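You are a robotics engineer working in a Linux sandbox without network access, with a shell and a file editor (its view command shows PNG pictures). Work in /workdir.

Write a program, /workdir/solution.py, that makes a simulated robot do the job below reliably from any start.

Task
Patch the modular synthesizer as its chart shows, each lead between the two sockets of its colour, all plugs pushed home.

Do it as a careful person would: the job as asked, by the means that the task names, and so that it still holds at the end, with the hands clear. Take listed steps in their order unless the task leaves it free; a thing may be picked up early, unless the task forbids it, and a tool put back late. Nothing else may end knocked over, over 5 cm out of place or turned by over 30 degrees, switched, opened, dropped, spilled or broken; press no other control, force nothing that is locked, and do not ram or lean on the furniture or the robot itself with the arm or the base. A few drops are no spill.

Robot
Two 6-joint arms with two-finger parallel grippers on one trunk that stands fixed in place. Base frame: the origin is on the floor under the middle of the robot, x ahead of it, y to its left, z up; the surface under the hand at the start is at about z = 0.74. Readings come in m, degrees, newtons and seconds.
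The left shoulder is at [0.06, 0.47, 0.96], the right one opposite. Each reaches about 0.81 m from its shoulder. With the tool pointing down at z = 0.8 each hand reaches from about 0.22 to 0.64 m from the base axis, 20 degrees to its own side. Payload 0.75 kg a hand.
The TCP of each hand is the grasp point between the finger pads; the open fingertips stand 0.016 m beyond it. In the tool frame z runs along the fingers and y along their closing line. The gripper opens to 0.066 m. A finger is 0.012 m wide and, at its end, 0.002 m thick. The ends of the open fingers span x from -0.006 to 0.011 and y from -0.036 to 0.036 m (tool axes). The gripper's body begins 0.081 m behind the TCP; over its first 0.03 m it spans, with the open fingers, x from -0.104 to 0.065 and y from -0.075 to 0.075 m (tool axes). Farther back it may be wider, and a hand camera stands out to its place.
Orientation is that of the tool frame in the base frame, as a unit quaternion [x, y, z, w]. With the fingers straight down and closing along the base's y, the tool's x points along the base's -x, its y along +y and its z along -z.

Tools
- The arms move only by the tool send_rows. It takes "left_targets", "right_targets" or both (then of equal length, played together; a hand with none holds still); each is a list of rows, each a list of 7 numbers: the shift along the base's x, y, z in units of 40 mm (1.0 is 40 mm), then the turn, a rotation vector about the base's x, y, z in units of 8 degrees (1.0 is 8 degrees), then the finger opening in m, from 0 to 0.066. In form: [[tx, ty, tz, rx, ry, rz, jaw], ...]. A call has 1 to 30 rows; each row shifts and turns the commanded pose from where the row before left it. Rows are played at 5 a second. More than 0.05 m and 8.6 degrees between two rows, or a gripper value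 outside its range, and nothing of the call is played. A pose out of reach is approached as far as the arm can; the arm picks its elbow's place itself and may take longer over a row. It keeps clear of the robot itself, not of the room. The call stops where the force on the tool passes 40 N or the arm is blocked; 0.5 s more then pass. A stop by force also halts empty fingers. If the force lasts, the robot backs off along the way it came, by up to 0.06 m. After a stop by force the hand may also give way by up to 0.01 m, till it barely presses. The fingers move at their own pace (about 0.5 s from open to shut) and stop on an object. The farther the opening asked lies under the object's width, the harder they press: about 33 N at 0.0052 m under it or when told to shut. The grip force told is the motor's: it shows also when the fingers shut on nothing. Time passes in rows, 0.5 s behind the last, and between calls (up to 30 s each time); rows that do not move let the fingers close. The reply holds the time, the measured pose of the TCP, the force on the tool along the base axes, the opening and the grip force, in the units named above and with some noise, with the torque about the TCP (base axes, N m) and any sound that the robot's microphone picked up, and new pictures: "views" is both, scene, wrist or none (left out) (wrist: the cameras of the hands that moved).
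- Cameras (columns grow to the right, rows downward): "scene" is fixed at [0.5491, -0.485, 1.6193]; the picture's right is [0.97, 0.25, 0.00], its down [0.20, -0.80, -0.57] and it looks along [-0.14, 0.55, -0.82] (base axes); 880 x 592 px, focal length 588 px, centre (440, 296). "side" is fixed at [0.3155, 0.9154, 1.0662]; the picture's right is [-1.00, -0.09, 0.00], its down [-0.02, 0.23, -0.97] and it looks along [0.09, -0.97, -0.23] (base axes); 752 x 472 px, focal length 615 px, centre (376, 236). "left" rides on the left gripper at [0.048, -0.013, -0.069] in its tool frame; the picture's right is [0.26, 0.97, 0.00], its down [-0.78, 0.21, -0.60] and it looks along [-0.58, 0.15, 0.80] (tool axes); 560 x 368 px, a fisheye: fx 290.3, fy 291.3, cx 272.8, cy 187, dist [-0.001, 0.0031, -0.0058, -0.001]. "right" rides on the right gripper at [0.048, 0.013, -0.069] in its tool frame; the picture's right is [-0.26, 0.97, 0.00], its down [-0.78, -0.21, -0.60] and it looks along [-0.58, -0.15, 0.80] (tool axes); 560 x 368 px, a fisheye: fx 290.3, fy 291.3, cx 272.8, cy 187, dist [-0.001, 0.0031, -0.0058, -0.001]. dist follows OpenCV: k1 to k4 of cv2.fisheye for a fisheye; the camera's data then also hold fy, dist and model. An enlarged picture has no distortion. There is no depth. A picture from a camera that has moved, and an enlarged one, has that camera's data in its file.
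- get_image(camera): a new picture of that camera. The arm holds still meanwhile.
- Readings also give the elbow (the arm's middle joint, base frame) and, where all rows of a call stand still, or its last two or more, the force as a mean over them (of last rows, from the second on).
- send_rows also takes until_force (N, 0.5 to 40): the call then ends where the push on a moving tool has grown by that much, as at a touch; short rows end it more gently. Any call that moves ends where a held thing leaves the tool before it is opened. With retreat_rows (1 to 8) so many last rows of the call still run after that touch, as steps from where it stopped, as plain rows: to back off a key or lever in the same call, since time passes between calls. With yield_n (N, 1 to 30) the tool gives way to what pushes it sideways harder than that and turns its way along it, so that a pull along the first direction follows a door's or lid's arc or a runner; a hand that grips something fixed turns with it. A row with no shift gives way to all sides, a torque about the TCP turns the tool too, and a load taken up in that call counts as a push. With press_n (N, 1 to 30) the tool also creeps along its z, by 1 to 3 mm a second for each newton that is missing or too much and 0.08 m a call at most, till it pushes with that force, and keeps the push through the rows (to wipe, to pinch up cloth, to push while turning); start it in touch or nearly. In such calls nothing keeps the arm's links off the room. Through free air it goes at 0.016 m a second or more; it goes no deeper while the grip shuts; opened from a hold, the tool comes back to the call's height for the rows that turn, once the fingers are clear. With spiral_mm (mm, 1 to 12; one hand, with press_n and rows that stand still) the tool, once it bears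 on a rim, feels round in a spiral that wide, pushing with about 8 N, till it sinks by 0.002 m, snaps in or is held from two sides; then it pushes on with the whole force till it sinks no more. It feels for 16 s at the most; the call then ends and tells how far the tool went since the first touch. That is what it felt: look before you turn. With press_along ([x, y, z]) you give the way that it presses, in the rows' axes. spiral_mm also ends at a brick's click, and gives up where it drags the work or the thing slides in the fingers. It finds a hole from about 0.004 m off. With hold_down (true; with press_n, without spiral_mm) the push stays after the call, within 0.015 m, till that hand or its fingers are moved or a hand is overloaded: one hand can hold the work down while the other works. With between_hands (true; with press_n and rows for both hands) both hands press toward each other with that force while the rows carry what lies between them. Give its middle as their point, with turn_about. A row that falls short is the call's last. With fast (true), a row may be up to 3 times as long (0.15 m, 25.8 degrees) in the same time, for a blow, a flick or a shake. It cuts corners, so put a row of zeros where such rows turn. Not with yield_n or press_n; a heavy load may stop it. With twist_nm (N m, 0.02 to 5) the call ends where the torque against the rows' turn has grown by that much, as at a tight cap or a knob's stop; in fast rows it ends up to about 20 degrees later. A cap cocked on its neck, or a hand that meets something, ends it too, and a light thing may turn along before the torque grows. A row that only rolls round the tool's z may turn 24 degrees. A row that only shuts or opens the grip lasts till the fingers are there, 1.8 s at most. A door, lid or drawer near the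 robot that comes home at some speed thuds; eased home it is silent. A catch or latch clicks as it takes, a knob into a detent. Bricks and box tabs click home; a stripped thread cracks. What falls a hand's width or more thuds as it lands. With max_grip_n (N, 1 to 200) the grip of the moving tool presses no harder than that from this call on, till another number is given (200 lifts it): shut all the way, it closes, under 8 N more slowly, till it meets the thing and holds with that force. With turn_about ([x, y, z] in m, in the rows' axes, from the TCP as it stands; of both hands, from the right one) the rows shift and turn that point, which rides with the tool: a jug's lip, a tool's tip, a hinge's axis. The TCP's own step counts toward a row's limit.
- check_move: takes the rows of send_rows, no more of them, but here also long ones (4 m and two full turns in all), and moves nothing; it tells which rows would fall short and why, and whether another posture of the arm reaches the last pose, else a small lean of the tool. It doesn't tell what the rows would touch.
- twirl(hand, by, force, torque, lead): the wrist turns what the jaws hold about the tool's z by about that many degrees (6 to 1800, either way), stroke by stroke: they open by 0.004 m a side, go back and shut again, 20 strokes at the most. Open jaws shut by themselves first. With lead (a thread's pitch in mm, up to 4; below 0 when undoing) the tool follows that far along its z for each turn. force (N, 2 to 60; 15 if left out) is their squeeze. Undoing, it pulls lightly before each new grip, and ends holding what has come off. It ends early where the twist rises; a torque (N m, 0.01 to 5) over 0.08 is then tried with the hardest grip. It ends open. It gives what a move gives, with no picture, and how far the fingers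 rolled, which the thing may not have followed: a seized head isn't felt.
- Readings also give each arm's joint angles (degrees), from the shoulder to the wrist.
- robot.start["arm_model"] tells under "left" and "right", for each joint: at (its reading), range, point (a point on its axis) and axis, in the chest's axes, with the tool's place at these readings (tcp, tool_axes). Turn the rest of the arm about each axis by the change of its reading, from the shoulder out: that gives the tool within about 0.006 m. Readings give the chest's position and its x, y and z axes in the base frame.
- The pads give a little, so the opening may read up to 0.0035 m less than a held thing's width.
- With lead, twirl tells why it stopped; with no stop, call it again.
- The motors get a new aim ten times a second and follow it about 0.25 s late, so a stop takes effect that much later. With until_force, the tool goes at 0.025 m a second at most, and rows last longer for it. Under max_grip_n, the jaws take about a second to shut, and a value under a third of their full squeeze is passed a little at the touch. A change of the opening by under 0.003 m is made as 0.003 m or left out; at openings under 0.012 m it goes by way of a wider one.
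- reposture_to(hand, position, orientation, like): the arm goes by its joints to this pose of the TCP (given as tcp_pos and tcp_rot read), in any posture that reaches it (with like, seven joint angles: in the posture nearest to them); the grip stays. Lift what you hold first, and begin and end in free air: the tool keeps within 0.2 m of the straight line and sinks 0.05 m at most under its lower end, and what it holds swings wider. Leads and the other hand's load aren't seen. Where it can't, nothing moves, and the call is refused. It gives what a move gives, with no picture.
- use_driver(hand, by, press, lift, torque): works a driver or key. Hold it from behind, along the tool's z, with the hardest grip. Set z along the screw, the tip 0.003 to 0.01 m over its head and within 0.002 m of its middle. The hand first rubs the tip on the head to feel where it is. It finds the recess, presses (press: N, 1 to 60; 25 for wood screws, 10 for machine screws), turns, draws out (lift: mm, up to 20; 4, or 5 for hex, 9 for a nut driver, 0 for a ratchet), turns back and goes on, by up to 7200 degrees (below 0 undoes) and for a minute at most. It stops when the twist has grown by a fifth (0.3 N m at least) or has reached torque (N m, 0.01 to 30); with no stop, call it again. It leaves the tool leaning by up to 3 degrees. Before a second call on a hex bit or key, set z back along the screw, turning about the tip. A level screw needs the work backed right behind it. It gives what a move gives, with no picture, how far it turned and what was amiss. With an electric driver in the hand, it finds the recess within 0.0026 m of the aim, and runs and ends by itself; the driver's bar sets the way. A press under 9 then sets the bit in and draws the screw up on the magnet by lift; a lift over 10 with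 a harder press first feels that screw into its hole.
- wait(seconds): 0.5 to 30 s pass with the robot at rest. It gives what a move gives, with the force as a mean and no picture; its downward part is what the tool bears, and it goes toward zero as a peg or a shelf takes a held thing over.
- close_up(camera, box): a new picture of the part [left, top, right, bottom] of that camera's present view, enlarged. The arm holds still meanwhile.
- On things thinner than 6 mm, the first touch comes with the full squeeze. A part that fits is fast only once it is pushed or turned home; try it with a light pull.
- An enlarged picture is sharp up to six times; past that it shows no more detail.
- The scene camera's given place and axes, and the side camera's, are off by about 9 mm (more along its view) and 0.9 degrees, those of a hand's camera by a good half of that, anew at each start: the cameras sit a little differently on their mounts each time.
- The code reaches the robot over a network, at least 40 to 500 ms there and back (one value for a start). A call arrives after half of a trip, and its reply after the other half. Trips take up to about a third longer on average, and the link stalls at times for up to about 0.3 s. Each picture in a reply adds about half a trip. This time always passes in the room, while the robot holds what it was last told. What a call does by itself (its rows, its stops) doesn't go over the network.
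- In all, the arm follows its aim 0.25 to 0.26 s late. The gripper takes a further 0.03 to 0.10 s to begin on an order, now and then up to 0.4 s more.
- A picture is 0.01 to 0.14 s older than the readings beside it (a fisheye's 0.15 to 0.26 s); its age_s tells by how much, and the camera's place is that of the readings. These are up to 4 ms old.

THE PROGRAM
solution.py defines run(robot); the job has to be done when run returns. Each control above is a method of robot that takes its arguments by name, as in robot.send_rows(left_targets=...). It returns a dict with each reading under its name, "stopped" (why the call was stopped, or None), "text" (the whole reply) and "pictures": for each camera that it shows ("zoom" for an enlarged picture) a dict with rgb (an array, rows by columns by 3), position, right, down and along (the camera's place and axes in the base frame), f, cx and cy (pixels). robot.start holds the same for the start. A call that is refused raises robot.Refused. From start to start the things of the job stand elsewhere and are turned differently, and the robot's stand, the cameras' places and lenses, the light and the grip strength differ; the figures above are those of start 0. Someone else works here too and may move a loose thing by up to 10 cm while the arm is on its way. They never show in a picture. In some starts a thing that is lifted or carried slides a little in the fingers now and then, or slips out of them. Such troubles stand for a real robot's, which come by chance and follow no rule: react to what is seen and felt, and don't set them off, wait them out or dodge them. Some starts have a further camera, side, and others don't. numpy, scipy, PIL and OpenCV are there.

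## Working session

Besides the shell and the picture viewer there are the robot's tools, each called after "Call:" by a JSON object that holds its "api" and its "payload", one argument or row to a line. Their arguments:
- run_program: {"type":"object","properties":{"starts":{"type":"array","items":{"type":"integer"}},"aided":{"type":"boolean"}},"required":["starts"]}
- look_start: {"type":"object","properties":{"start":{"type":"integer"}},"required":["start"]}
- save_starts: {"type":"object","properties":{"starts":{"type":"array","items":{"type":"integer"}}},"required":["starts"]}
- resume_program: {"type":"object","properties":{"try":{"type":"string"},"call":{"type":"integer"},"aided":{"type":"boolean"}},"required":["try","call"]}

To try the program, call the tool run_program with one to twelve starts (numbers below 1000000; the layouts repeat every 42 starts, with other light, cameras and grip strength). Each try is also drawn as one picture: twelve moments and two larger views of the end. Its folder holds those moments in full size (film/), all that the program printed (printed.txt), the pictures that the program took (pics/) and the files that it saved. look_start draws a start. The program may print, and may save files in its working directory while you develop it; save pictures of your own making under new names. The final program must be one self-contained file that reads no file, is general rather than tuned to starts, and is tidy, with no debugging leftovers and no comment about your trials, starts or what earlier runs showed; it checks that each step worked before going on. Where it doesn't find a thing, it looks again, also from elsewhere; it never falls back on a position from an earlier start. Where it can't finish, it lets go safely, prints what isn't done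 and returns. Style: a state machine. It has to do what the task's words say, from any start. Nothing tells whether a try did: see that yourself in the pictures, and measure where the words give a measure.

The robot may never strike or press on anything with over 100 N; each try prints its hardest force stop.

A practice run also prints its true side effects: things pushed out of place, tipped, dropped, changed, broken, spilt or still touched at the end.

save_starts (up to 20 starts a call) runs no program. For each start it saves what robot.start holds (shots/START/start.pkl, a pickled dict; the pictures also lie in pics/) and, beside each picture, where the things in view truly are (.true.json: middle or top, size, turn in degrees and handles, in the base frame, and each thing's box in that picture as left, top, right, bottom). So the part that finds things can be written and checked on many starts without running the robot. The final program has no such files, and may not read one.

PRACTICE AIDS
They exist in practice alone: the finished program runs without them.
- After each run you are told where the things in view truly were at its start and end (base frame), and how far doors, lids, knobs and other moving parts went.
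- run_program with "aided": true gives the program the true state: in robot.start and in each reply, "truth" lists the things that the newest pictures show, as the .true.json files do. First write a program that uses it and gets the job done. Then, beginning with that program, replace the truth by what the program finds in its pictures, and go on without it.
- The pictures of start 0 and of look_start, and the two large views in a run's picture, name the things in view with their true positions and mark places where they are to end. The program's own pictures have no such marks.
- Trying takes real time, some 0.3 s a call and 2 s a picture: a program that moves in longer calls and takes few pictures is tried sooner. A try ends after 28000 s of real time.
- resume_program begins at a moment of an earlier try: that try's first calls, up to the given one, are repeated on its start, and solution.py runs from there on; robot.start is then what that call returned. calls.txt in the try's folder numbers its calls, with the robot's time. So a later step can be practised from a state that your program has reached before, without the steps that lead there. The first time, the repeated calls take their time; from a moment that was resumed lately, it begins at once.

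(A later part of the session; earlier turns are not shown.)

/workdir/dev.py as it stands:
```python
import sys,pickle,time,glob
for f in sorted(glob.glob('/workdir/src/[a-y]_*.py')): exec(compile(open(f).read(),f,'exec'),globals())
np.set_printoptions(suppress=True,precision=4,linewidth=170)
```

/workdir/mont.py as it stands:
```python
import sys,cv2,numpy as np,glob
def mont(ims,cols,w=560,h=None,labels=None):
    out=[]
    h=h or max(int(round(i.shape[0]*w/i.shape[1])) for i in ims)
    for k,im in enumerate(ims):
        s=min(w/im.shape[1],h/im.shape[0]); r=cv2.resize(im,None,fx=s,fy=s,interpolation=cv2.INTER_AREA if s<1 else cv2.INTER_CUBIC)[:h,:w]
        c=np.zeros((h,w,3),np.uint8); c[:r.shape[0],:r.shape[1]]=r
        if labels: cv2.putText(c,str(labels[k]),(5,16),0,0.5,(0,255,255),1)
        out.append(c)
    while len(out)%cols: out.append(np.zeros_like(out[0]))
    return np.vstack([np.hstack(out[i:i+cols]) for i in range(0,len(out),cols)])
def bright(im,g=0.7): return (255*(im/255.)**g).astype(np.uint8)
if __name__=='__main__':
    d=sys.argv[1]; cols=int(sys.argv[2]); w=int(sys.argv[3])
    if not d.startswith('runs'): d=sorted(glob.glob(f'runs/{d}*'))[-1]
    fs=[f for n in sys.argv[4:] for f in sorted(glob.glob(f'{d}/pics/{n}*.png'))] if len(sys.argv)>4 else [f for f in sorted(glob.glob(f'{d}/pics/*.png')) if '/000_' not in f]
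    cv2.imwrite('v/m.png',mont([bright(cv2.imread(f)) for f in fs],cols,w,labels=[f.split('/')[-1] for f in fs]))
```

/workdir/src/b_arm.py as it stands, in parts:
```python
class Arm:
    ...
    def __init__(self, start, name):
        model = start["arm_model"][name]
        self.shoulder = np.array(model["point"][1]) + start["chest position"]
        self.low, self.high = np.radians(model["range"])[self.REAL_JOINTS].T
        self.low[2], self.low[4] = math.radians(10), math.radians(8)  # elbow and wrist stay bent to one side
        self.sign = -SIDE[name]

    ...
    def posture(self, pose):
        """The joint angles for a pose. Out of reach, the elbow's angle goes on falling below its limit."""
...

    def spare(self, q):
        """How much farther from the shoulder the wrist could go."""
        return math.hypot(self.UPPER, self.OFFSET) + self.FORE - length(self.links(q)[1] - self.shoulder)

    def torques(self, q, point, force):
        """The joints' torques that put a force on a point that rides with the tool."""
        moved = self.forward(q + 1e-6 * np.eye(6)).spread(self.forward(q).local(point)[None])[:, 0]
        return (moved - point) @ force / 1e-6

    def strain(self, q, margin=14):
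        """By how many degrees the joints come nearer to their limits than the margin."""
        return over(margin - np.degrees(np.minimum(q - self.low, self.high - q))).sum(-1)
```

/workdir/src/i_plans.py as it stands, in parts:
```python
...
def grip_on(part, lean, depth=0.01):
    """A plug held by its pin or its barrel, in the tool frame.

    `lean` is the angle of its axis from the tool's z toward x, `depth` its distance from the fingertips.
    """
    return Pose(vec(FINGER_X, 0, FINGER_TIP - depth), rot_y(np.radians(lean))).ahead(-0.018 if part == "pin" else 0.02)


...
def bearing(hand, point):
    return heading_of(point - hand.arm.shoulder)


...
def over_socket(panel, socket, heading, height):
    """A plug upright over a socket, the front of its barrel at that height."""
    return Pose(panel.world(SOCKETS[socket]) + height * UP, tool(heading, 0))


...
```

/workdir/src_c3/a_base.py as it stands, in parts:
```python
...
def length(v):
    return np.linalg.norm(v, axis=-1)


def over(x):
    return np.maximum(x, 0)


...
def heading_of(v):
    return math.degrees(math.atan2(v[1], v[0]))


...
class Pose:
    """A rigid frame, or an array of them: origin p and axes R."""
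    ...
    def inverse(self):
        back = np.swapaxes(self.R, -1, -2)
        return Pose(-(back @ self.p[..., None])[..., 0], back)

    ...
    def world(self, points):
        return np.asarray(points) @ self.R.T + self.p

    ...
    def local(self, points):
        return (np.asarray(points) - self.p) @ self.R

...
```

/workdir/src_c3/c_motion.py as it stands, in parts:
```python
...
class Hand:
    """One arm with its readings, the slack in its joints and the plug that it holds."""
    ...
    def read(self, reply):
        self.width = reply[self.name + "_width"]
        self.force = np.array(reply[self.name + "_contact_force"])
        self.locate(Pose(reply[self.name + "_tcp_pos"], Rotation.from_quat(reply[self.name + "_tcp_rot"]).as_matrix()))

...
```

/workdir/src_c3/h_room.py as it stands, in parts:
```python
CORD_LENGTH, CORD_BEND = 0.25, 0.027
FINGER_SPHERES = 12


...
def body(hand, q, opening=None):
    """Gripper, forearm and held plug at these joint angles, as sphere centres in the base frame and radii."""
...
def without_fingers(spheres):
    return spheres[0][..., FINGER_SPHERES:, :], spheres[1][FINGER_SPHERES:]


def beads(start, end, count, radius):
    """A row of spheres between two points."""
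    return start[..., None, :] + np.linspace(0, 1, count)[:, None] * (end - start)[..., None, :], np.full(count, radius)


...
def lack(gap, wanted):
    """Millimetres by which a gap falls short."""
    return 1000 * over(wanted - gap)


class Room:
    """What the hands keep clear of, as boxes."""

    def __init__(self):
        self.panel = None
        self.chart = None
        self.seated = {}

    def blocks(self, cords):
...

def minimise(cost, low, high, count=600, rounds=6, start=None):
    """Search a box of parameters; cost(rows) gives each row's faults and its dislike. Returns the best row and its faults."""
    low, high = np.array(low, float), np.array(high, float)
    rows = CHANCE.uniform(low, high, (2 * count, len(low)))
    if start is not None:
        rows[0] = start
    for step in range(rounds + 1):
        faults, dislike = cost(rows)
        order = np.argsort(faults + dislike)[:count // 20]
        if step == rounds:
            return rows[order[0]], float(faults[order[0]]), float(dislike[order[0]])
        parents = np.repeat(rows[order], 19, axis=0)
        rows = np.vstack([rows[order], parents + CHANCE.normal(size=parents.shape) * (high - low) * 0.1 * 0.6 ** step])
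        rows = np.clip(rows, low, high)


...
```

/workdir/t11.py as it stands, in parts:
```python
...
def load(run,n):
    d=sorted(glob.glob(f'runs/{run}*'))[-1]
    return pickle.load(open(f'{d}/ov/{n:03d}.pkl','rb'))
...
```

```bash
cd /workdir && cat src/j_job.py
```

```text
class Lead:
    """A lead of the chart: its sockets, the far one first, and how the work on it stands."""

    def __init__(self, colour, sockets):
        self.colour, self.sockets = colour, sorted(sockets, key=lambda socket: socket[1])
        self.last_seen = None
        self.inserter = None
        self.standing = False
        self.setbacks = 0


class Worker:
    """Moving, looking and gripping, as the states of the job use them."""

    def __init__(self, robot):
        self.rig = Rig(robot)
        self.hands = self.rig.hands
        self.room = Room()
        self.planner = Planner(self.hands, self.room)
        self.lead = None

    def other(self, hand):
        return self.hands[self.hands[0] is hand]

    def travel(self, goals, speed=1.0):
        """Bring one or both tools to their poses by a clear route."""
        routes, faults = self.planner.routes({hand: hand.arm.posture(pose) for hand, pose in goals.items()})
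        note("travel", faults) if faults > 3 else None
        if faults > 15:
            raise Setback("there is no clear route")
        self.rig.follow(routes, speed)

    def park(self, *hands):
        goals = {hand: Pose((0.33, 0.33 * SIDE[hand.name], 1.02), tool(0, 5)) for hand in hands}
        if any(hand.pose.gap(goal)[0] > 0.03 for hand, goal in goals.items()):
            self.travel(goals)

    def sight(self, hand, point, radius, floor=0.0):
        other = self.other(hand)
        return Sight(self.rig.look(hand, point, radius), hand, self.lead.colour, other if other.hold else None, floor)

    def see(self, hand, guess, reach, depth=0.02, swing=20, floor=0.0):
        plug = self.sight(hand, guess.ahead(-BARREL_LENGTH / 2).p, reach + 0.035, floor).find(guess, reach, depth, swing)
        if plug is None:
            raise Setback(f"the {self.lead.colour} plug is not where it was expected")
        return plug

    def take(self, hand, plug, goal, part, stops, reach, floor=0.0):
        """Close in on a plug, look by look, and grip it as the goal pose would."""
        grip = goal.inverse() @ plug
        for back in (*stops, 0, 0, 0):
            self.rig.go(hand, goal.ahead(-back))
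            plug = self.see(hand, plug, reach, max(reach, 0.012), floor=floor)
            axes = turn_onto(goal.R @ grip.z, plug.z) @ goal.R
            goal, reach = Pose(plug.p - axes @ grip.p, axes), max(reach / 2, 0.01)
            note("take", back, goal.local(hand.pose.p) * 1e3, hand.pose.gap(goal)[1])
            if back == 0 and np.all(np.abs(goal.local(hand.pose.p)) < (0.002, 0.003, 0.002)):
                break
        seen = hand.pose.inverse() @ plug
        self.rig.grip(hand, 0, rows=2)
        low, high = (0.003, 0.0075) if part == "pin" else (0.0105, 0.0145)
        note("width", hand.width * 1e3)
        if not low < hand.width < high:
            raise Setback(f"the {hand.name} hand missed the {part}")
        hand.hold, hand.held = part, plug_pose(seen.p * (1, 0, 1), seen.z * (1, 0, 1), (0, 1, 0))

    def inspect(self, hand, sight=None, sigma=(0.002, 0.0007, 0.003, 2, 6)):
        """Measure how the held plug sits in the fingers; tells whether the picture showed it."""
        sight = sight or self.sight(hand, hand.plug.ahead(-0.01).p, 0.04)
        plug, merit = sight.settle(hand.plug, vec(*sigma))
        held = hand.pose.inverse() @ plug
        note("held", hand.name, held.p * 1e3, np.degrees(np.arctan2(held.z[:2], held.z[2])), f"{merit:.2f}")
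        if merit > 0.3:
            hand.held = plug_pose(held.p, held.z, (0, 1, 0))
        return merit > 0.3

    def let_go(self, hand, back=0.055):
        hand.hold = None
        self.rig.grip(hand, 0.026)
        self.rig.go(hand, hand.pose.ahead(-back))

    def pass_plug(self, giver, taker, lean=None):
        """Let the taker grip the free part of the plug that the giver holds, and the giver let go."""
        part = "barrel" if giver.hold == "pin" else "pin"
        self.inspect(giver)
        give, take, faults = plan_pass(self.planner, giver, taker, lean)
        note("pass", faults, (give @ giver.held).p * 1e3, (give @ giver.held).z)
        taker.jaw = 0.028
        self.travel({giver: give, taker: take.ahead(-0.055)}, 0.8)
        expected = giver.plug
        plug = self.see(taker, expected, 0.025, 0.025, 35)
        note("seen off by", (plug.p - expected.p) * 1e3, degrees_between(plug.z, expected.z))
        if degrees_between(plug.z, expected.z) > 15:
            held = giver.pose.inverse() @ plug
            giver.held = plug_pose(held.p, held.z * (1, 0, 1), (0, 1, 0))
            raise Setback("the plug has turned in the fingers")
        self.take(taker, plug, following(take, give @ giver.held, plug), part, (0.02,), 0.012)
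        self.let_go(giver)
        self.inspect(taker)

    def sight_socket(self, hand, panel, socket):
        """Look at the held plug and the rings around it; returns the panel's pose and the tip's place from the socket."""
        sight = self.sight(hand, hand.plug.p, 0.055, panel.p[2] - 0.001)
        self.inspect(hand, sight, (0.001, 0.0005, 0.002, 1, 4))
        free = [other for other in SOCKETS if other not in self.room.seated]
        sight.floor = 0.0
        panel, rings = trace_rings(sight, panel, free, [hand.plug], hand.plug.ahead(PIN_LENGTH).p)
        tip = hand.plug.ahead(PIN_LENGTH).p - panel.world(SOCKETS[socket])
        note("tip", tip * 1e3, "axis", np.degrees(hand.plug.z[:2]), "rings", rings, "panel", (panel.world(SOCKETS[socket]) - self.room.panel.world(SOCKETS[socket])) * 1e3)
        return panel, tip, rings


def following(goal, expected, seen):
    """A tool's goal at an expected plug, moved along to where the plug is seen."""
    spin = turn_onto(expected.z, seen.z)
    return Pose(seen.p + spin @ (goal.p - expected.p), spin @ goal.R)


class Job(Worker):
    """The state machine: each state is a method that does one step and returns the next state."""

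    def __init__(self, robot):
        super().__init__(robot)
        self.leads = []
        self.setbacks = 0
        self.heading = None

    def run(self, state=None):
        state = state or self.calibrate
        while state:
            try:
                state = self.step(state)
            except Setback as setback:
                print(f"{state.__name__}: {setback}")
                state = self.recover

    def step(self, state):
        return state()

    def open_sockets(self, lead=None):
        return [socket for socket in (lead or self.lead).sockets if socket not in self.room.seated]

    def calibrate(self):
        """Find where each hand's camera truly sits, from its view of its own fingertips."""
        self.park(*self.hands)
        for hand in self.hands:
            views = []
            for opening in (OPEN, 0.03):
                self.rig.grip(hand, opening)
                self.rig.wait(0.5)
                views.append((self.rig.picture(hand, (110, 40, 450, 340)), hand.pose, hand.width))
            hand.lens_shift, merit = camera_offset(views)
            hand.gains = white_balance(views[0][0].rgb)
            note("lens", hand.lens_shift * 1e3, f"{merit:.2f}", hand.gains)
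            self.rig.grip(hand, OPEN)
        return self.survey

    def survey(self):
        """Look at the panel from several sides: that gives its place and the errors of the joints' readings."""
        target, views = vec(0.43, -0.04, PANEL_Z), []
        for hand in self.hands[::-1]:
            for turned, tilt, roll in ((0, 15, 0), (-45, 20, 20), (45, 20, -20), (0, 40, 0)):
                pose = plan_view(hand, target, 0.25, turned, tilt, roll)
                if pose:
                    self.travel({hand: pose})
                    panel, count = find_rings(self.rig.picture(hand, (60, 0, 500, 260)))
                    if count >= 9 and not views:
                        target = panel.p
                    if count >= 14:
                        views.append((hand, hand.q - hand.offsets, hand.pose.inverse() @ panel))
                        self.room.panel = solve_offsets(views, self.hands)
                        target = self.room.panel.p
            self.park(hand)
        note("survey", "".join(view[0].name[0] for view in views), self.room.panel.p * 1e3, heading_of(self.room.panel.R[:, 0]), *[np.degrees(h.offsets) for h in self.hands])
        return self.read_chart

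    def read_chart(self):
        self.leads = [Lead(colour, sockets) for colour, sockets in DEV_CHART]
        return self.choose_lead

    def choose_lead(self):
        """Take the lead whose sockets lie farthest back, so that the hand need not reach over seated plugs."""
        waiting = [lead for lead in self.leads if self.open_sockets(lead) and lead.setbacks < 8]
        if not waiting:
            return self.finish
        self.lead = min(waiting, key=lambda lead: [row for _, row in lead.sockets[::-1]])
        self.planner.anchor = None
        return self.decide

    def decide(self):
        """Choose the next step from what the hands hold."""
        lead, sockets = self.lead, self.open_sockets()
        if not sockets:
            return self.choose_lead
        if lead.standing:
            return self.push_home
        if not any(hand.hold for hand in self.hands):
            return self.pick
        inserter, helper = lead.inserter, self.other(lead.inserter)
        if not inserter.hold:
            return self.hand_over
        if not self.grip_serves(inserter, sockets[0]):
            return self.hand_back
        return self.catch if len(sockets) == 2 and not helper.hold else self.insert

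    def grip_serves(self, hand, socket):
        lean = math.degrees(math.atan2(hand.held.z[0], hand.held.z[2]))
        return 12 < lean < 50 and least_faults(self.room, hand, hand.held, socket) < 12

    def find_lead(self):
        """Look for the lead's loose plugs: where they were last seen, then all round the box."""
        lead = self.lead
        places = [self.room.panel.world(vec(x, y, TABLE_Z - PANEL_Z)) for x, y in ((0.02, 0.27), (0.02, -0.27), (-0.16, 0))]
        for place in ([] if lead.last_seen is None else [lead.last_seen]) + places:
            hand = min(self.hands, key=lambda hand: norm(place - hand.arm.shoulder))
            self.park(self.other(hand))
            hand.jaw = OPEN
            self.travel({hand: plan_view(hand, place, 0.28)})
            camera = self.rig.picture(hand, (40, 0, 520, 300))
            for other in self.leads:
                if other.last_seen is None and other is not lead:
                    plugs = Sight(camera, hand, other.colour).lying(TABLE_Z + BARREL_RADIUS)
                    other.last_seen = plugs[0].p if plugs else None
            plugs = Sight(camera, hand, lead.colour).lying(TABLE_Z + BARREL_RADIUS)
            note("lying", *[np.r_[plug.p * 1e3, heading_of(plug.z)] for plug in plugs])
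            if plugs:
                lead.last_seen = plugs[0].p
                return plugs[:2]
        raise Setback(f"the {lead.colour} lead is nowhere to be seen")

    def pick(self):
        """Lift the lead by one plug: the helper takes a pin, or else the inserter a barrel."""
        plans, plugs = [], self.find_lead()
        for inserter in self.hands:
            reach = sum(plan_lean(self.room, inserter, socket)[0] for socket in self.open_sockets())
            for plug, (hand, part, detour) in itertools.product(plugs, ((self.other(inserter), "pin", 0), (inserter, "barrel", 4))):
                goal, faults, dislike = plan_pick(self.room, hand, plug, part)
                plans.append((reach + detour + 2 * faults + dislike, inserter, hand, part, plug, goal, faults))
        _, self.lead.inserter, hand, part, plug, goal, faults = min(plans, key=lambda plan: plan[0])
        note("pick", hand.name, part, _, faults)
        self.park(self.other(hand))
        hand.jaw = 0.024 if part == "pin" else 0.03
        self.travel({hand: goal.ahead(-0.055)})
        self.take(hand, plug, goal, part, (0.055, 0.018), 0.016)
        self.rig.go(hand, hand.pose.shifted(0.05 * UP))
        if not self.planner.anchor:
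            self.rig.go(hand, within_reach(hand, hand.pose.shifted(0.27 * UP)))
        return self.decide

    def hand_back(self):
        """The inserter holds the plug at an angle that does not serve: the helper takes it by the pin."""
        self.pass_plug(self.lead.inserter, self.other(self.lead.inserter))
        return self.decide

    def hand_over(self):
        """The inserter takes the barrel of the plug that the helper holds, at the lean that its socket asks for."""
        inserter = self.lead.inserter
        self.pass_plug(self.other(inserter), inserter, plan_lean(self.room, inserter, self.open_sockets()[0])[1])
        return self.decide

    def catch(self):
        """The helper takes the hanging plug by its pin, so that it cannot fall on the panel."""
        holder = self.lead.inserter
        catcher = self.other(holder)
        hold, goal, plug, faults = plan_catch(self.planner, holder, catcher)
        note("catch", faults, (hold.p - holder.pose.p) * 1e3, plug.p * 1e3)
        catcher.jaw = 0.04
        self.travel({catcher: goal.ahead(-0.1)} | ({holder: hold} if hold.gap(holder.pose)[0] > 0.005 else {}), 0.8)
        self.rig.wait(2)
        seen = self.see(catcher, plug, 0.06, 0.05, 30)
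        note("hanging off by", (seen.p - plug.p) * 1e3, seen.z)
        catcher.jaw = 0.03
        self.take(catcher, seen, following(goal, plug, seen), "pin", (0.04,), 0.025)
        return self.decide

    def insert(self):
        """Bring the pin over its socket by sight and feel it in."""
        hand, socket, panel = self.lead.inserter, self.open_sockets()[0], self.room.panel
        helper = self.other(hand)
        self.heading, waiting, faults = plan_insertion(self.planner, hand, helper, socket)
        note("insert", socket, faults, self.heading - bearing(hand, panel.world(SOCKETS[socket])), (waiting.p - panel.world(SOCKETS[socket])) * 1e3)
        if not helper.hold:
            self.park(helper)
        goals = {hand: over_socket(panel, socket, self.heading, HOVER) @ hand.held.inverse()}
        self.travel(goals | ({helper: waiting} if helper.hold else {}), 0.8)
        self.inspect(hand)
        for height in (0.018, 0.006, 0.006, 0.006, 0.006):
            self.rig.go(hand, over_socket(panel, socket, self.heading, PIN_LENGTH + height) @ hand.held.inverse())
            panel, tip, rings = self.sight_socket(hand, panel, socket)
            if height < 0.01 and norm(tip[:2]) < 0.0012:
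                break
        self.rig.feel_down(hand)
        panel, tip, rings = self.sight_socket(hand, panel, socket)
        if tip[2] > -0.008:
            raise Setback("the pin did not find the hole")
        self.lead.standing = panel
        return self.push_home

    def push_home(self):
        """Push the plug that stands in its socket till it snaps in, and let go."""
        lead, hand, socket = self.lead, self.lead.inserter, self.open_sockets()[0]
        snaps = self.rig.snaps
        spot = lead.standing.world(SOCKETS[socket])
        upright = hand.pose.shifted((spot - hand.plug.ahead(-0.02).p) * (1, 1, 0))
        for force in (15, 20, 20, 24, 27):
            self.rig.push_down(hand, upright.shifted((hand.pose.p - upright.p) * UP), force)
            note("push", force, (hand.plug.p - spot) * 1e3, hand.force, self.rig.snaps - snaps)
            if self.rig.snaps > snaps:
                break
        self.rig.go(hand, hand.pose)
        self.sight_socket(hand, lead.standing, socket)
        self.let_go(hand, 0.03)
        self.room.seated[socket], lead.standing = lead.colour, None
        self.planner.anchor = over_socket(self.room.panel, socket, 0, 0) if self.open_sockets() else None
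        self.rig.go(hand, within_reach(hand, hand.pose.ahead(-0.04).shifted(0.04 * UP)))
        return self.decide

    def recover(self):
        """Draw back from whatever went wrong, and start again from what the hands hold."""
        self.setbacks += 1
        if self.setbacks > DEV_SETBACKS or not self.lead:
            return None
        self.lead.setbacks += 1
        for hand in self.hands:
            if not hand.hold:
                self.let_go(hand)
            elif hand.plug.p[2] < PANEL_Z + HOVER - 0.01:
                self.rig.go(hand, hand.pose.shifted((PANEL_Z + HOVER - hand.plug.p[2]) * UP))
        return self.decide

    def finish(self):
        self.park(*self.hands)
        return None
```

```bash
cd /workdir; ls runs | tail -12; cat pics.py dbg.py calls.py
```

```text
016_start0
017_start0
018_start0
019_start0
020_start0
021_start0
022_start0
022_start1
022_start2
022_start3
023_start0
024_start0
import cv2,glob,sys
from mont import mont
# pics.py cols width run:ov:1-3,5 ...
fs=[]
for a in sys.argv[3:]:
    run,kind,rs=a.split(':'); r,_,s=run.partition('_'); d=sorted(glob.glob(f'runs/{r}_start{s or "*"}'))[-1]
    for x in rs.split(','):
        suffix=x[-1] if x[-1] in 'ab' else ''; x=x.rstrip('ab'); lo,_,hi=x.partition('-')
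        for n in range(int(lo),int(hi or lo)+1): fs+=sorted(glob.glob(f'{d}/{kind}/{n:03d}{suffix}*.jpg'))
cv2.imwrite('v/m.png',mont([cv2.imread(f) for f in fs],int(sys.argv[1]),int(sys.argv[2]),labels=[f.split('/')[1][9:]+':'+f.split('/')[-1][:-4] for f in fs])); print(len(fs))
from dev import *
from mont import mont,bright
from types import SimpleNamespace as NS
def draw_plug(im,cam,plug,col=(0,255,255),k=1):
    P,T,S=plug_outline(plug,cam.pose.p); P=P[S]
    for u in cam.project(P): cv2.circle(im,tuple(np.round((u*k+(k-1)/2)*8).astype(int)),9,col,-1,cv2.LINE_AA,3)
    for s in(PIN_LENGTH,): cv2.drawMarker(im,tuple(np.round(cam.project(plug.world(vec(0,0,s)))*k).astype(int)),col,cv2.MARKER_CROSS,7)
def fake_hand(last,n,shift=np.zeros(3)):
    return NS(name=n,pose=Pose(last[n+'_tcp_pos'],Rotation.from_quat(last[n+'_tcp_rot']).as_matrix()),width=last[n+'_width'],gains=np.ones(3,np.float32))
from dev import *
import sys
L=pickle.load(open(glob.glob(f'runs/{sys.argv[1]}/log.pkl')[0],'rb'))
for n,name,k,r in L:
    if int(sys.argv[2])<=n<=int(sys.argv[3]) and 'clock' in r and name!='close_up':
        print(n,name,r['clock'],{a[0]:len(v) for a,v in k.items() if a.endswith('targets')},(r['stopped'] or '')[:50],r['text'].split('clock')[0][:200].strip(),r.get('heard',''),[(a,b) for a,b in r.items() if not a.startswith(('left','right','chest','stopped')) and a not in('text','clock','heard')])
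        for h in HANDS:
            if h+'_targets' in k or len(sys.argv)>4: print('    ',h[0],r[h+'_tcp_pos'],[round(a) for a in r[h+'_joint angles']],r[h+'_contact_force'],r[h+'_width'])
```

View /workdir/start0/pics/000_scene.png

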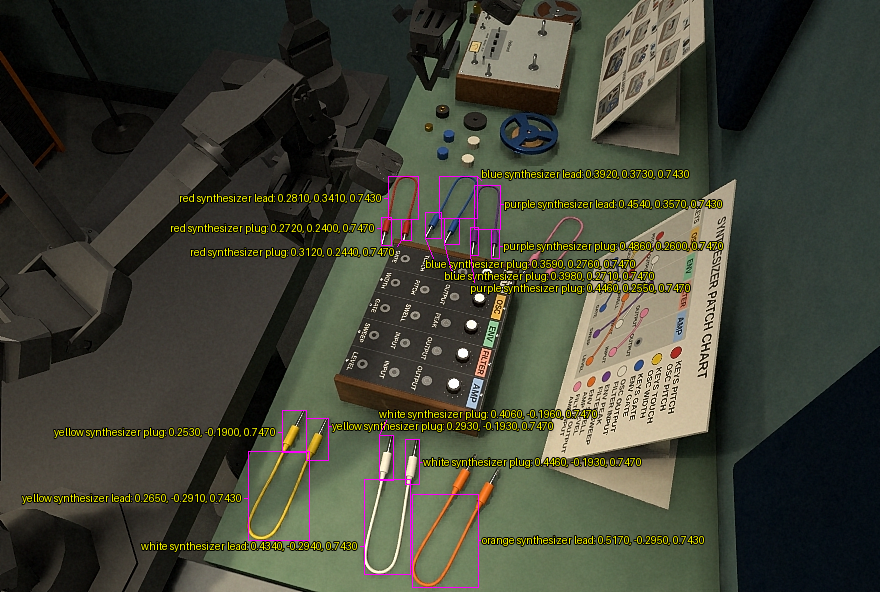

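```bash
cd /workdir && cat runs/022_start1/notes.txt | cut -c1-150 | head -90; ls runs/022_start0/pk runs/023_start0/pk runs/024_start0/pk; cat mont.py
```

```text
0 calibrate  t=0 real=0
     0 lens [-2.4 0.5 10.2] 0.52 [1.7 1.5 1.4]
     0 lens [7.1 -1.5 2.3] 0.53 [1.4 1.3 1.3]
15 survey  t=21 real=12
     0 survey rllll [364 -80.0 816] 4.9 [-0.62 -0.49 0.52 -0.12 0.10 0.23] [0.9 -0.4 -0.0 -3.0 -1.6 -2.0]
34 read_chart  t=81 real=48
34 pick red t=81 real=48
     7 lying [223 131 744 -94.7] [261 134 747 -99.0] [765 -146 749 142]
     7 pick left pin 0.5 0.0
     8 take 0.1 [3.4 1.1 -54.9] 4.0
     9 take 0.0 [0.4 -0.7 -17.5] 0.6
    10 take 0 [1.24 0.19 -0.32] 0.5
    10 width 4.8
46 hand_over red t=108 real=69
    11 held left [20.1 0.1 8.8] [-86.9 -1.7] 0.69
    11 pass 0.0 [382 65.7 1209] [0.82 -0.26 0.51]
    12 seen off by [7.8 -10.2 0.2] 1.8
    13 take 0.0 [0.0 2.4 -16.1] 0.9
    14 take 0 [0.76 0.31 0.86] 0.6
    14 width 12.6
    15 held right [10.6 -0.2 23.4] [23.9 0.2] 0.77
58 catch red t=0 real=98
    15 catch 0.0 [15.4 -38.6 61.4] [351 39.9 954]
    16 hanging off by [-26.8 4.3 -6.7] [-0.01 -0.12 -0.99]
    17 take 0.0 [1.2 -1.1 -38.9] 0.4
    18 take 0 [3.5 -0.3 0.1] 0.2
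    19 take 0 [-0.8 -1.4 -0.9] 0.5
    19 width 4.8
69 insert red t=157 real=130
    19 insert (0, 0) 0.0 2.1 [88.9 156 80.4]
    20 held right [10.0 -0.4 24.5] [24.3 -0.4] 0.52
    21 held right [9.9 -0.5 25.0] [24.6 -0.5] 0.54
    21 tip [-5.5 5.3 18.4] axis [-0.11 0.02] rings 1.4 panel [5.3 -6.5 0.6]
    22 held right [9.8 -0.5 25.1] [24.6 -0.3] 0.50
    22 tip [0.9 -0.9 5.8] axis [-0.28 0.12] rings 1.3 panel [5.0 -6.3 0.9]
    23 held right [9.8 -0.5 25.2] [24.9 -0.2] 0.56
    23 tip [0.3 -0.8 5.3] axis [-0.11 -0.35] rings 1.3 panel [5.2 -6.5 0.8]
    24 held right [9.1 -0.5 22.1] [28.2 -0.2] 0.40
    24 tip [2.6 3.3 0.6] axis [0.10 -0.39] rings 1.1 panel [5.7 -6.4 1.1]
!! 80 insert: the pin did not find the hole
82 recover red t=0 real=183
83 insert red t=199 real=186
    25 insert (0, 0) 0.0 -4.0 [144 142 121]
    26 held right [7.6 -0.4 22.8] [22.9 0.5] 0.54
    27 held right [7.5 -0.5 23.2] [22.6 0.4] 0.37
    27 tip [-8.2 5.5 19.1] axis [0.23 0.34] rings 1.6 panel [5.7 -6.6 0.6]
    28 held right [7.4 -0.5 23.1] [22.0 0.3] 0.45
    28 tip [0.7 -0.9 8.9] axis [0.70 0.50] rings 1.3 panel [5.5 -6.8 0.8]
    29 held right [8.3 -0.4 22.3] [25.8 0.3] 0.15
    29 tip [1.2 1.5 -18.7] axis [0.98 1.30] rings 0.9 panel [5.3 -6.3 1.4]
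91 push_home red t=0 real=208
    29 push 15 [0.8 -0.0 9.6] [4.6 5.0 17.9] 0
    29 push 20 [0.61 -0.42 -0.44] [8.3 11.4 17.3] 1
    30 held right [7.2 -0.5 22.6] [22.6 0.3] 0.09
    30 tip [0.7 0.5 -30.6] axis [0.57 0.89] rings 0.9 panel [5.4 -6.3 1.8]
100 hand_over red t=0 real=223
    32 held left [-13.1 0.2 0.5] [68.5 1.7] 0.09
    32 pass 0.0 [386 -4.0 959] [-0.31 0.38 -0.87]
    33 seen off by [4.7 -6.8 -1.1] 1.2
    34 take 0.0 [1.8 -1.0 -21.6] 0.5
    35 take 0 [2.9 0.6 0.5] 2.8
    36 take 0 [-0.1 -1.3 -0.6] 0.4
    36 width 12.6
    37 held right [11.5 -0.0 24.8] [22.6 1.0] 0.64
113 insert red t=0 real=250
    37 insert (1, 1) 0.0 1.0 [-97.9 85.9 190]
    38 held right [11.1 -0.2 25.7] [22.2 1.0] 0.51
    39 held right [11.1 -0.3 25.9] [22.9 1.1] 0.59
    39 tip [-7.0 6.3 18.3] axis [-0.26 -0.74] rings 3.9 panel [5.8 -6.0 0.2]
    40 held right [11.0 -0.3 26.1] [23.0 1.0] 0.60
    40 tip [0.9 -0.6 6.1] axis [-0.08 -0.01] rings 3.5 panel [5.6 -5.5 0.4]
    41 held right [12.0 -0.5 25.6] [27.0 0.4] 0.35
    41 tip [-1.1 -1.1 -16.9] axis [-1.6 -3.1] rings 2.3 panel [6.1 -5.3 0.5]
122 push_home red t=0 real=282
    41 push 15 [-0.5 -0.8 10.5] [4.6 7.5 17.3] 0
    41 push 20 [-0.4 -1.3 4.5] [5.3 8.0 17.1] 0
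    41 push 20 [-0.47 -1.04 -0.14] [7.1 11.2 19.0] 1
    42 held right [10.9 -0.5 25.6] [24.7 0.4] 0.39
    42 tip [-0.4 -0.8 -30.6] axis [-0.6 -1.4] rings 1.6 panel [5.9 -5.2 1.2]
132 pick white t=0 real=299
    45 lying [831 208 743 72.9]
    45 pick left pin 386.6 187.7
!! 137 pick: the left hand cannot reach its aim
139 recover white t=0 real=313
!! 140 recover: the left hand cannot reach its aim
142 recover white t=0 real=316
!! 143 recover: the left hand cannot reach its aim
145 recover white t=0 real=318
runs/022_start0/pk:
032a.jpg
032b.jpg
038a.jpg
038b.jpg
050a.jpg
050b.jpg
074a.jpg
074b.jpg
080a.jpg
080b.jpg
081a.jpg
081b.jpg

runs/023_start0/pk:
049a.jpg
049b.jpg
050a.jpg
050b.jpg
051a.jpg
051b.jpg

runs/024_start0/pk:
051a.jpg
051b.jpg
052a.jpg
052b.jpg
053a.jpg
053b.jpg
054a.jpg
054b.jpg
import sys,cv2,numpy as np,glob
def mont(ims,cols,w=560,h=None,labels=None):
    out=[]
    h=h or max(int(round(i.shape[0]*w/i.shape[1])) for i in ims)
    for k,im in enumerate(ims):
        s=min(w/im.shape[1],h/im.shape[0]); r=cv2.resize(im,None,fx=s,fy=s,interpolation=cv2.INTER_AREA if s<1 else cv2.INTER_CUBIC)[:h,:w]
        c=np.zeros((h,w,3),np.uint8); c[:r.shape[0],:r.shape[1]]=r
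        if labels: cv2.putText(c,str(labels[k]),(5,16),0,0.5,(0,255,255),1)
        out.append(c)
    while len(out)%cols: out.append(np.zeros_like(out[0]))
    return np.vstack([np.hstack(out[i:i+cols]) for i in range(0,len(out),cols)])
def bright(im,g=0.7): return (255*(im/255.)**g).astype(np.uint8)
if __name__=='__main__':
    d=sys.argv[1]; cols=int(sys.argv[2]); w=int(sys.argv[3])
    if not d.startswith('runs'): d=sorted(glob.glob(f'runs/{d}*'))[-1]
    fs=[f for n in sys.argv[4:] for f in sorted(glob.glob(f'{d}/pics/{n}*.png'))] if len(sys.argv)>4 else [f for f in sorted(glob.glob(f'{d}/pics/*.png')) if '/000_' not in f]
    cv2.imwrite('v/m.png',mont([bright(cv2.imread(f)) for f in fs],cols,w,labels=[f.split('/')[-1] for f in fs]))
```

```bash
cd /workdir && python pics.py 3 520 022_0:pk:50,74,80
```

```text
6
```

View /workdir/v/m.png

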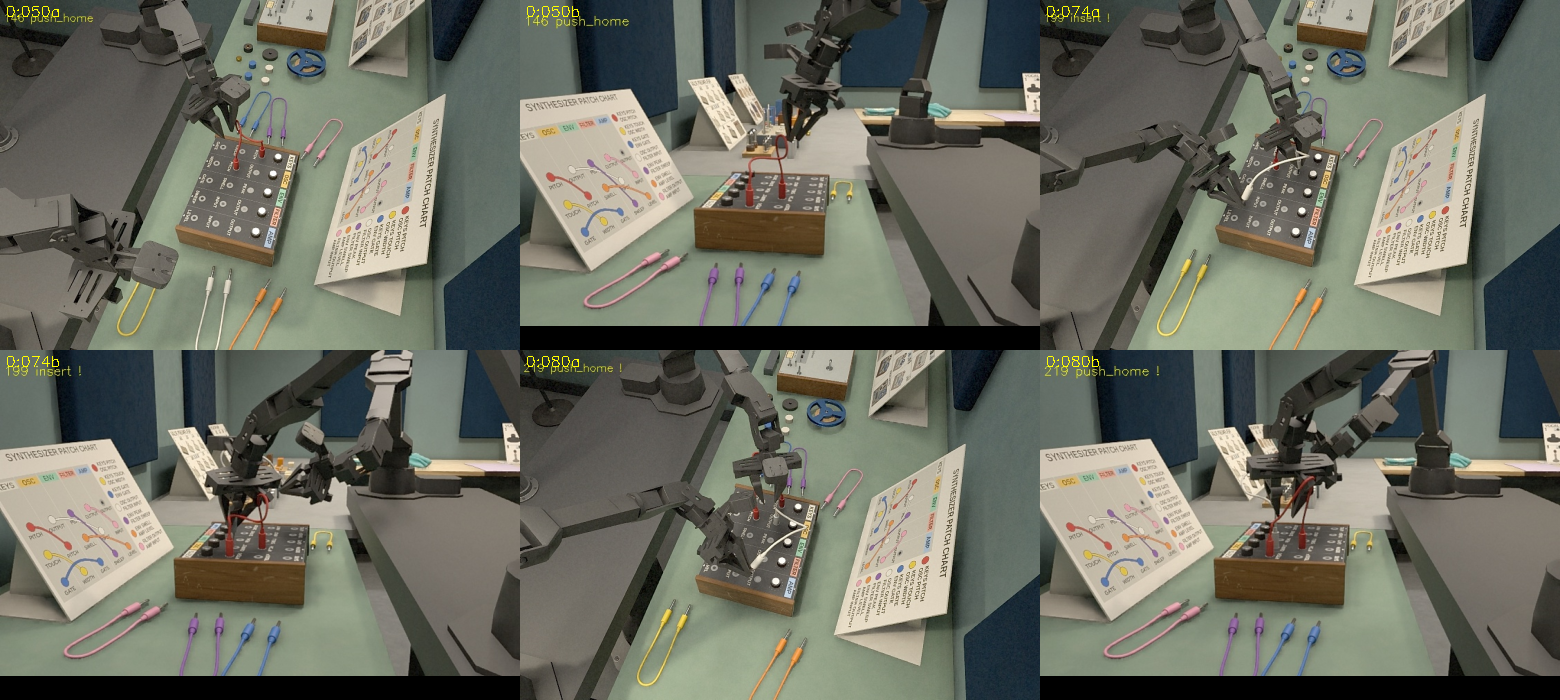

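```bash
cd /workdir && rm -rf src_c4 && cp -r src src_c4 && python - <<'E'
import re
p='src/b_arm.py'; s=open(p).read()
s=s.replace("math.radians(10), math.radians(8)","math.radians(25), math.radians(8)")
s=s[:s.index("    def spare(")]+s[s.index("    def torques("):]
open(p,'w').write(s)

p='src/h_room.py'; s=open(p).read()
a,b=s.index("class Room:"),s.index("def minimise(")
s=s[:a]+'''def box_gaps(beyond):
    """Signed distance to a box from how far a point lies beyond its faces along each axis."""
    return length(over(beyond)) - over(-beyond.max(-1))


def fence_gaps(panel, spheres, sockets, half_width, height):
    """Each sphere's distance to an upright wall that stands on the panel between two sockets."""
    points, start, chord = panel.local(spheres[0]), SOCKETS[sockets[0]], SOCKETS[sockets[-1]] - SOCKETS[sockets[0]]
    along = np.clip((points - start) @ chord / (chord @ chord + 1e-12), 0, 1)
    aside = length((points - start - along[..., None] * chord)[..., :2])
    return box_gaps(np.stack([aside - half_width, points[..., 2] - height], -1)) - spheres[1]


class Room:
    """What the hands keep clear of: the furniture, the synthesizer, its chart, and the leads that are patched."""

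    def __init__(self):
        self.panel = None
        self.chart = None
        self.seated = {}

    def blocks(self):
        """Boxes as (frame, low corner, high corner)."""
        base = Pose(np.zeros(3), np.eye(3))
        blocks = [(base, (-1, -2, 0), (2, 2, TABLE_Z)), (base, (-1, -2, 0), (0.175, 2, 0.835))]
        blocks += [(base, (-0.1, y - 0.06, 0), (0.13, y + 0.06, 1.0)) for y in (0.47, -0.47)]
        if self.panel:
            blocks += [(self.panel, (-0.085, -0.152, -0.1), (0.147, 0.152, 0.003)),
                       (self.panel, (0.08, -0.13, 0), (0.112, 0.13, 0.03))]
        return blocks + ([self.chart] if self.chart else [])

    def arches(self):
        """The pairs of sockets over which a cord stands."""
        return [pair for pair in itertools.combinations(sorted(self.seated), 2) if self.seated[pair[0]] == self.seated[pair[1]]]

    def gap(self, spheres, cords=True):
        """The least distance from a set of spheres to the room, with or without the patched cords."""
        gaps = []
        for frame, low, high in self.blocks():
            inside = frame.local(spheres[0])
            gaps.append(box_gaps(np.maximum(low - inside, inside - high)) - spheres[1])
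        arches = self.arches() if cords else []
        gaps += [fence_gaps(self.panel, spheres, pair, ARCH_HALF, ARCH_HEIGHT) for pair in arches]
        gaps += [fence_gaps(self.panel, spheres, [socket], BARREL_RADIUS, PLUG_BACK)
                 for socket in set(self.seated).difference(*arches)]
        return np.min(gaps, axis=(0, -1))


'''+s[b:]
s=s.replace("FINGER_SPHERES = 12\n","ARCH_HALF, ARCH_HEIGHT = 0.02, 0.135\nFINGER_SPHERES, CAMERA_SPHERE = 12, 22\n")
open(p,'w').write(s)
E
cat > t20.py <<'E'
from dbg import *
start=pickle.load(open('shots/0/start.pkl','rb'))
hands=[Hand(start,n) for n in HANDS]
CH=[('purple',((2,0),(3,2))),('red',((0,0),(1,1))),('yellow',((0,1),(1,2))),('blue',((0,2),(2,2))),('white',((1,0),(3,1))),('orange',((2,1),(4,2))),('pink',((3,0),(4,1)))]
LE=np.array([24,30,36,42.])[:,None]
def table(room,hand,socket):
    spot=room.panel.world(SOCKETS[socket]); hd=bearing(hand,spot)+np.arange(-120,121,10.)[None]+0*LE
    held=grip_on('barrel',LE+0*hd); f=0
    for height in(HOVER,0):
        q=hand.arm.posture(over_socket(room.panel,socket,hd,height)@held.inverse()); f=f+hand.arm.strain(q,12)
    sp=body(hand,q,0.014); f=f+lack(room.gap(without_fingers(sp),False),0.006)
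    base=2*f+((LE-24)/7)**2+0.5*length(q[...,3:]-(0,1.1,0))
    view=beads(sp[0][...,CAMERA_SPHERE,:],np.broadcast_to(spot,q.shape[:-1]+(3,)),5,0.0)
    cr={}
    for c,pair in CH:
        g=lack(fence_gaps(room.panel,sp,pair,ARCH_HALF,ARCH_HEIGHT),0.012)
        cr[c]=np.stack([0.5*g[...,CAMERA_SPHERE],0.1*g[...,12:17].max(-1),0.05*g[...,:12].max(-1),0.15*lack(fence_gaps(room.panel,view,pair,ARCH_HALF,ARCH_HEIGHT),0.0).max(-1)],-1)
    return hd,base,cr
def plan(room,switch):
    T={(h.name,s):table(room,h,s) for h in hands for _,p in CH for s in p}; D=dict(CH)
    def sc(h,s,done,first=None):
        hd,base,cr=T[h,s]; parts=sum((cr[c] for c in done),np.zeros(hd.shape+(4,))); c=base+parts.sum(-1)
        if first:
            t=heading_of(room.panel.R@(SOCKETS[first]-SOCKETS[s])); c=c+10*over(0.3-np.cos(np.radians(hd-t)))
        i=np.unravel_index(c.argmin(),c.shape); return c[i],f'{h[0].upper()}{s[0]}{s[1]} {hd[i]:.0f}/{LE[i[0],0]:.0f} c{parts[i][0]:.0f}r{parts[i][1]:.0f}'
    @functools.lru_cache(None)
    def best(rest):
        if not rest: return 0,[]
        done=[c for c in D if c not in rest]; o=[]
        for c in rest:
            tail=best(rest-{c})
            for (a,b),h1,h2 in itertools.product((D[c],D[c][::-1]),HANDS,HANDS):
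                x,y=sc(h1,a,done),sc(h2,b,done,a); o.append((x[0]+y[0]+switch*(h1!=h2)+tail[0],[f'{c[:3]}[{x[1]}|{y[1]}]']+tail[1]))
        return min(o)
    return best(frozenset(D))
for x,y,yaw in((.36,-.04,0),(.43,-.04,0),(.5,-.04,0),(.5,-.12,8),(.5,.04,-8),(.36,-.12,-8)):
    room=Room(); room.panel=Pose((x,y,PANEL_Z),rot_z(math.radians(yaw))); room.chart=(room.panel,(0.2,-0.22,-0.1),(0.4,0.22,0.2))
    for sw in(4,1000):
        c,p=plan(room,sw); print(x,y,yaw,sw,round(c),' '.join(p))
E
python t20.py
```

```text
0.36 -0.04 0 4 14 whi[L31 -62/24 c0r0|L10 -52/24 c0r0] ora[R21 -25/24 c0r0|R42 42/24 c0r0] pur[R20 141/24 c0r1|R32 -23/24 c0r0] pin[R30 117/24 c0r0|R41 117/24 c0r0] red[L11 -57/24 c0r0|L00 -69/24 c0r0] yel[L12 -61/24 c0r0|L01 -63/24 c0r0] blu[L22 -4/30 c0r2|L02 -48/24 c0r0]
0.36 -0.04 0 1000 14 whi[L31 -62/24 c0r0|L10 -52/24 c0r0] ora[R21 -25/24 c0r0|R42 42/24 c0r0] pur[R20 141/24 c0r1|R32 -23/24 c0r0] pin[R30 117/24 c0r0|R41 117/24 c0r0] red[L11 -57/24 c0r0|L00 -69/24 c0r0] yel[L12 -61/24 c0r0|L01 -63/24 c0r0] blu[L22 -4/30 c0r2|L02 -48/24 c0r0]
0.43 -0.04 0 4 18 pur[R20 45/24 c0r0|R32 50/24 c0r0] whi[L10 -47/24 c0r0|R31 115/24 c0r0] pin[R30 112/24 c0r0|R41 61/24 c0r0] ora[R21 -41/30 c0r1|R42 45/24 c0r0] red[L11 -51/24 c0r0|L00 -63/24 c0r0] yel[L01 -47/24 c0r0|L12 -25/24 c0r0] blu[L22 -8/30 c0r2|L02 -52/24 c0r0]
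0.43 -0.04 0 1000 18 whi[R10 49/24 c0r0|R31 45/24 c0r0] ora[R21 -21/24 c0r0|R42 45/24 c0r0] pur[R20 115/36 c0r2|R32 -20/24 c0r0] pin[R30 112/24 c0r0|R41 111/24 c0r0] red[L11 -51/24 c0r0|L00 -63/24 c0r0] yel[L01 -47/24 c0r0|L12 -25/24 c0r0] blu[L22 -8/30 c0r2|L02 -52/24 c0r0]
0.5 -0.04 0 4 22 pur[R20 41/24 c0r0|R32 44/24 c0r0] whi[L10 -43/30 c0r0|R31 110/24 c0r0] pin[R30 97/30 c0r0|R41 56/24 c0r0] ora[R21 -16/30 c0r4|R42 40/24 c0r0] red[L00 -39/24 c0r0|L11 -26/24 c0r0] yel[L01 -42/24 c0r0|L12 -20/24 c0r0] blu[L22 -13/30 c0r2|L02 -46/24 c0r0]
0.5 -0.04 0 1000 26 pur[R20 41/24 c0r0|R32 44/24 c0r0] whi[R10 35/36 c0r5|R31 110/24 c0r0] pin[R30 97/30 c0r0|R41 56/24 c0r0] ora[R21 -16/30 c0r4|R42 40/24 c0r0] red[L00 -39/24 c0r0|L11 -26/24 c0r0] yel[L01 -42/24 c0r0|L12 -20/24 c0r0] blu[L22 -13/30 c0r2|L02 -46/24 c0r0]
0.5 -0.12 8 4 23 pur[R20 36/24 c0r0|R32 36/24 c0r0] whi[R10 -10/30 c0r1|R31 123/24 c0r0] pin[R30 111/30 c0r0|R41 68/24 c0r0] ora[R21 -32/30 c0r1|R42 30/24 c0r0] red[L11 -51/36 c0r0|L00 -55/30 c0r0] yel[L12 -55/30 c0r0|L01 -59/24 c0r0] blu[R22 11/30 c0r2|R02 -20/24 c0r0]
0.5 -0.12 8 1000 23 pur[R20 36/24 c0r0|R32 36/24 c0r0] whi[R10 -10/30 c0r1|R31 123/24 c0r0] pin[R30 111/30 c0r0|R41 68/24 c0r0] ora[R21 -32/30 c0r1|R42 30/24 c0r0] red[L11 -51/36 c0r0|L00 -55/30 c0r0] yel[L12 -55/30 c0r0|L01 -59/24 c0r0] blu[R22 11/30 c0r2|R02 -20/24 c0r0]
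0.5 0.04 -8 4 23 pin[R30 43/30 c0r0|R41 43/24 c0r0] whi[L31 -48/24 c0r0|L10 -57/24 c0r0] pur[L20 -32/30 c0r3|L32 -51/24 c0r0] ora[L21 -54/30 c0r1|L42 -15/30 c0r1] red[L00 -33/24 c0r0|L11 -30/24 c0r0] yel[L01 -45/24 c0r0|L12 -33/24 c0r0] blu[L22 -7/30 c0r2|L02 -48/24 c0r0]
0.5 0.04 -8 1000 23 pin[R30 43/30 c0r0|R41 43/24 c0r0] whi[L31 -48/24 c0r0|L10 -57/24 c0r0] pur[L20 -32/30 c0r3|L32 -51/24 c0r0] ora[L21 -54/30 c0r1|L42 -15/30 c0r1] red[L00 -33/24 c0r0|L11 -30/24 c0r0] yel[L01 -45/24 c0r0|L12 -33/24 c0r0] blu[L22 -7/30 c0r2|L02 -48/24 c0r0]
0.36 -0.12 -8 4 14 whi[R10 48/24 c0r0|R31 45/24 c0r0] ora[R21 -31/24 c0r0|R42 27/24 c0r0] pur[R20 144/24 c0r0|R32 -28/24 c0r0] pin[R30 110/24 c0r0|R41 110/24 c0r0] red[L11 -60/24 c0r0|L00 -73/24 c0r0] yel[L01 -57/24 c0r0|L12 -34/24 c0r0] blu[L22 -17/30 c0r2|L02 -51/24 c0r0]
0.36 -0.12 -8 1000 14 whi[R10 48/24 c0r0|R31 45/24 c0r0] ora[R21 -31/24 c0r0|R42 27/24 c0r0] pur[R20 144/24 c0r0|R32 -28/24 c0r0] pin[R30 110/24 c0r0|R41 110/24 c0r0] red[L11 -60/24 c0r0|L00 -73/24 c0r0] yel[L01 -57/24 c0r0|L12 -34/24 c0r0] blu[L22 -17/30 c0r2|L02 -51/24 c0r0]
```

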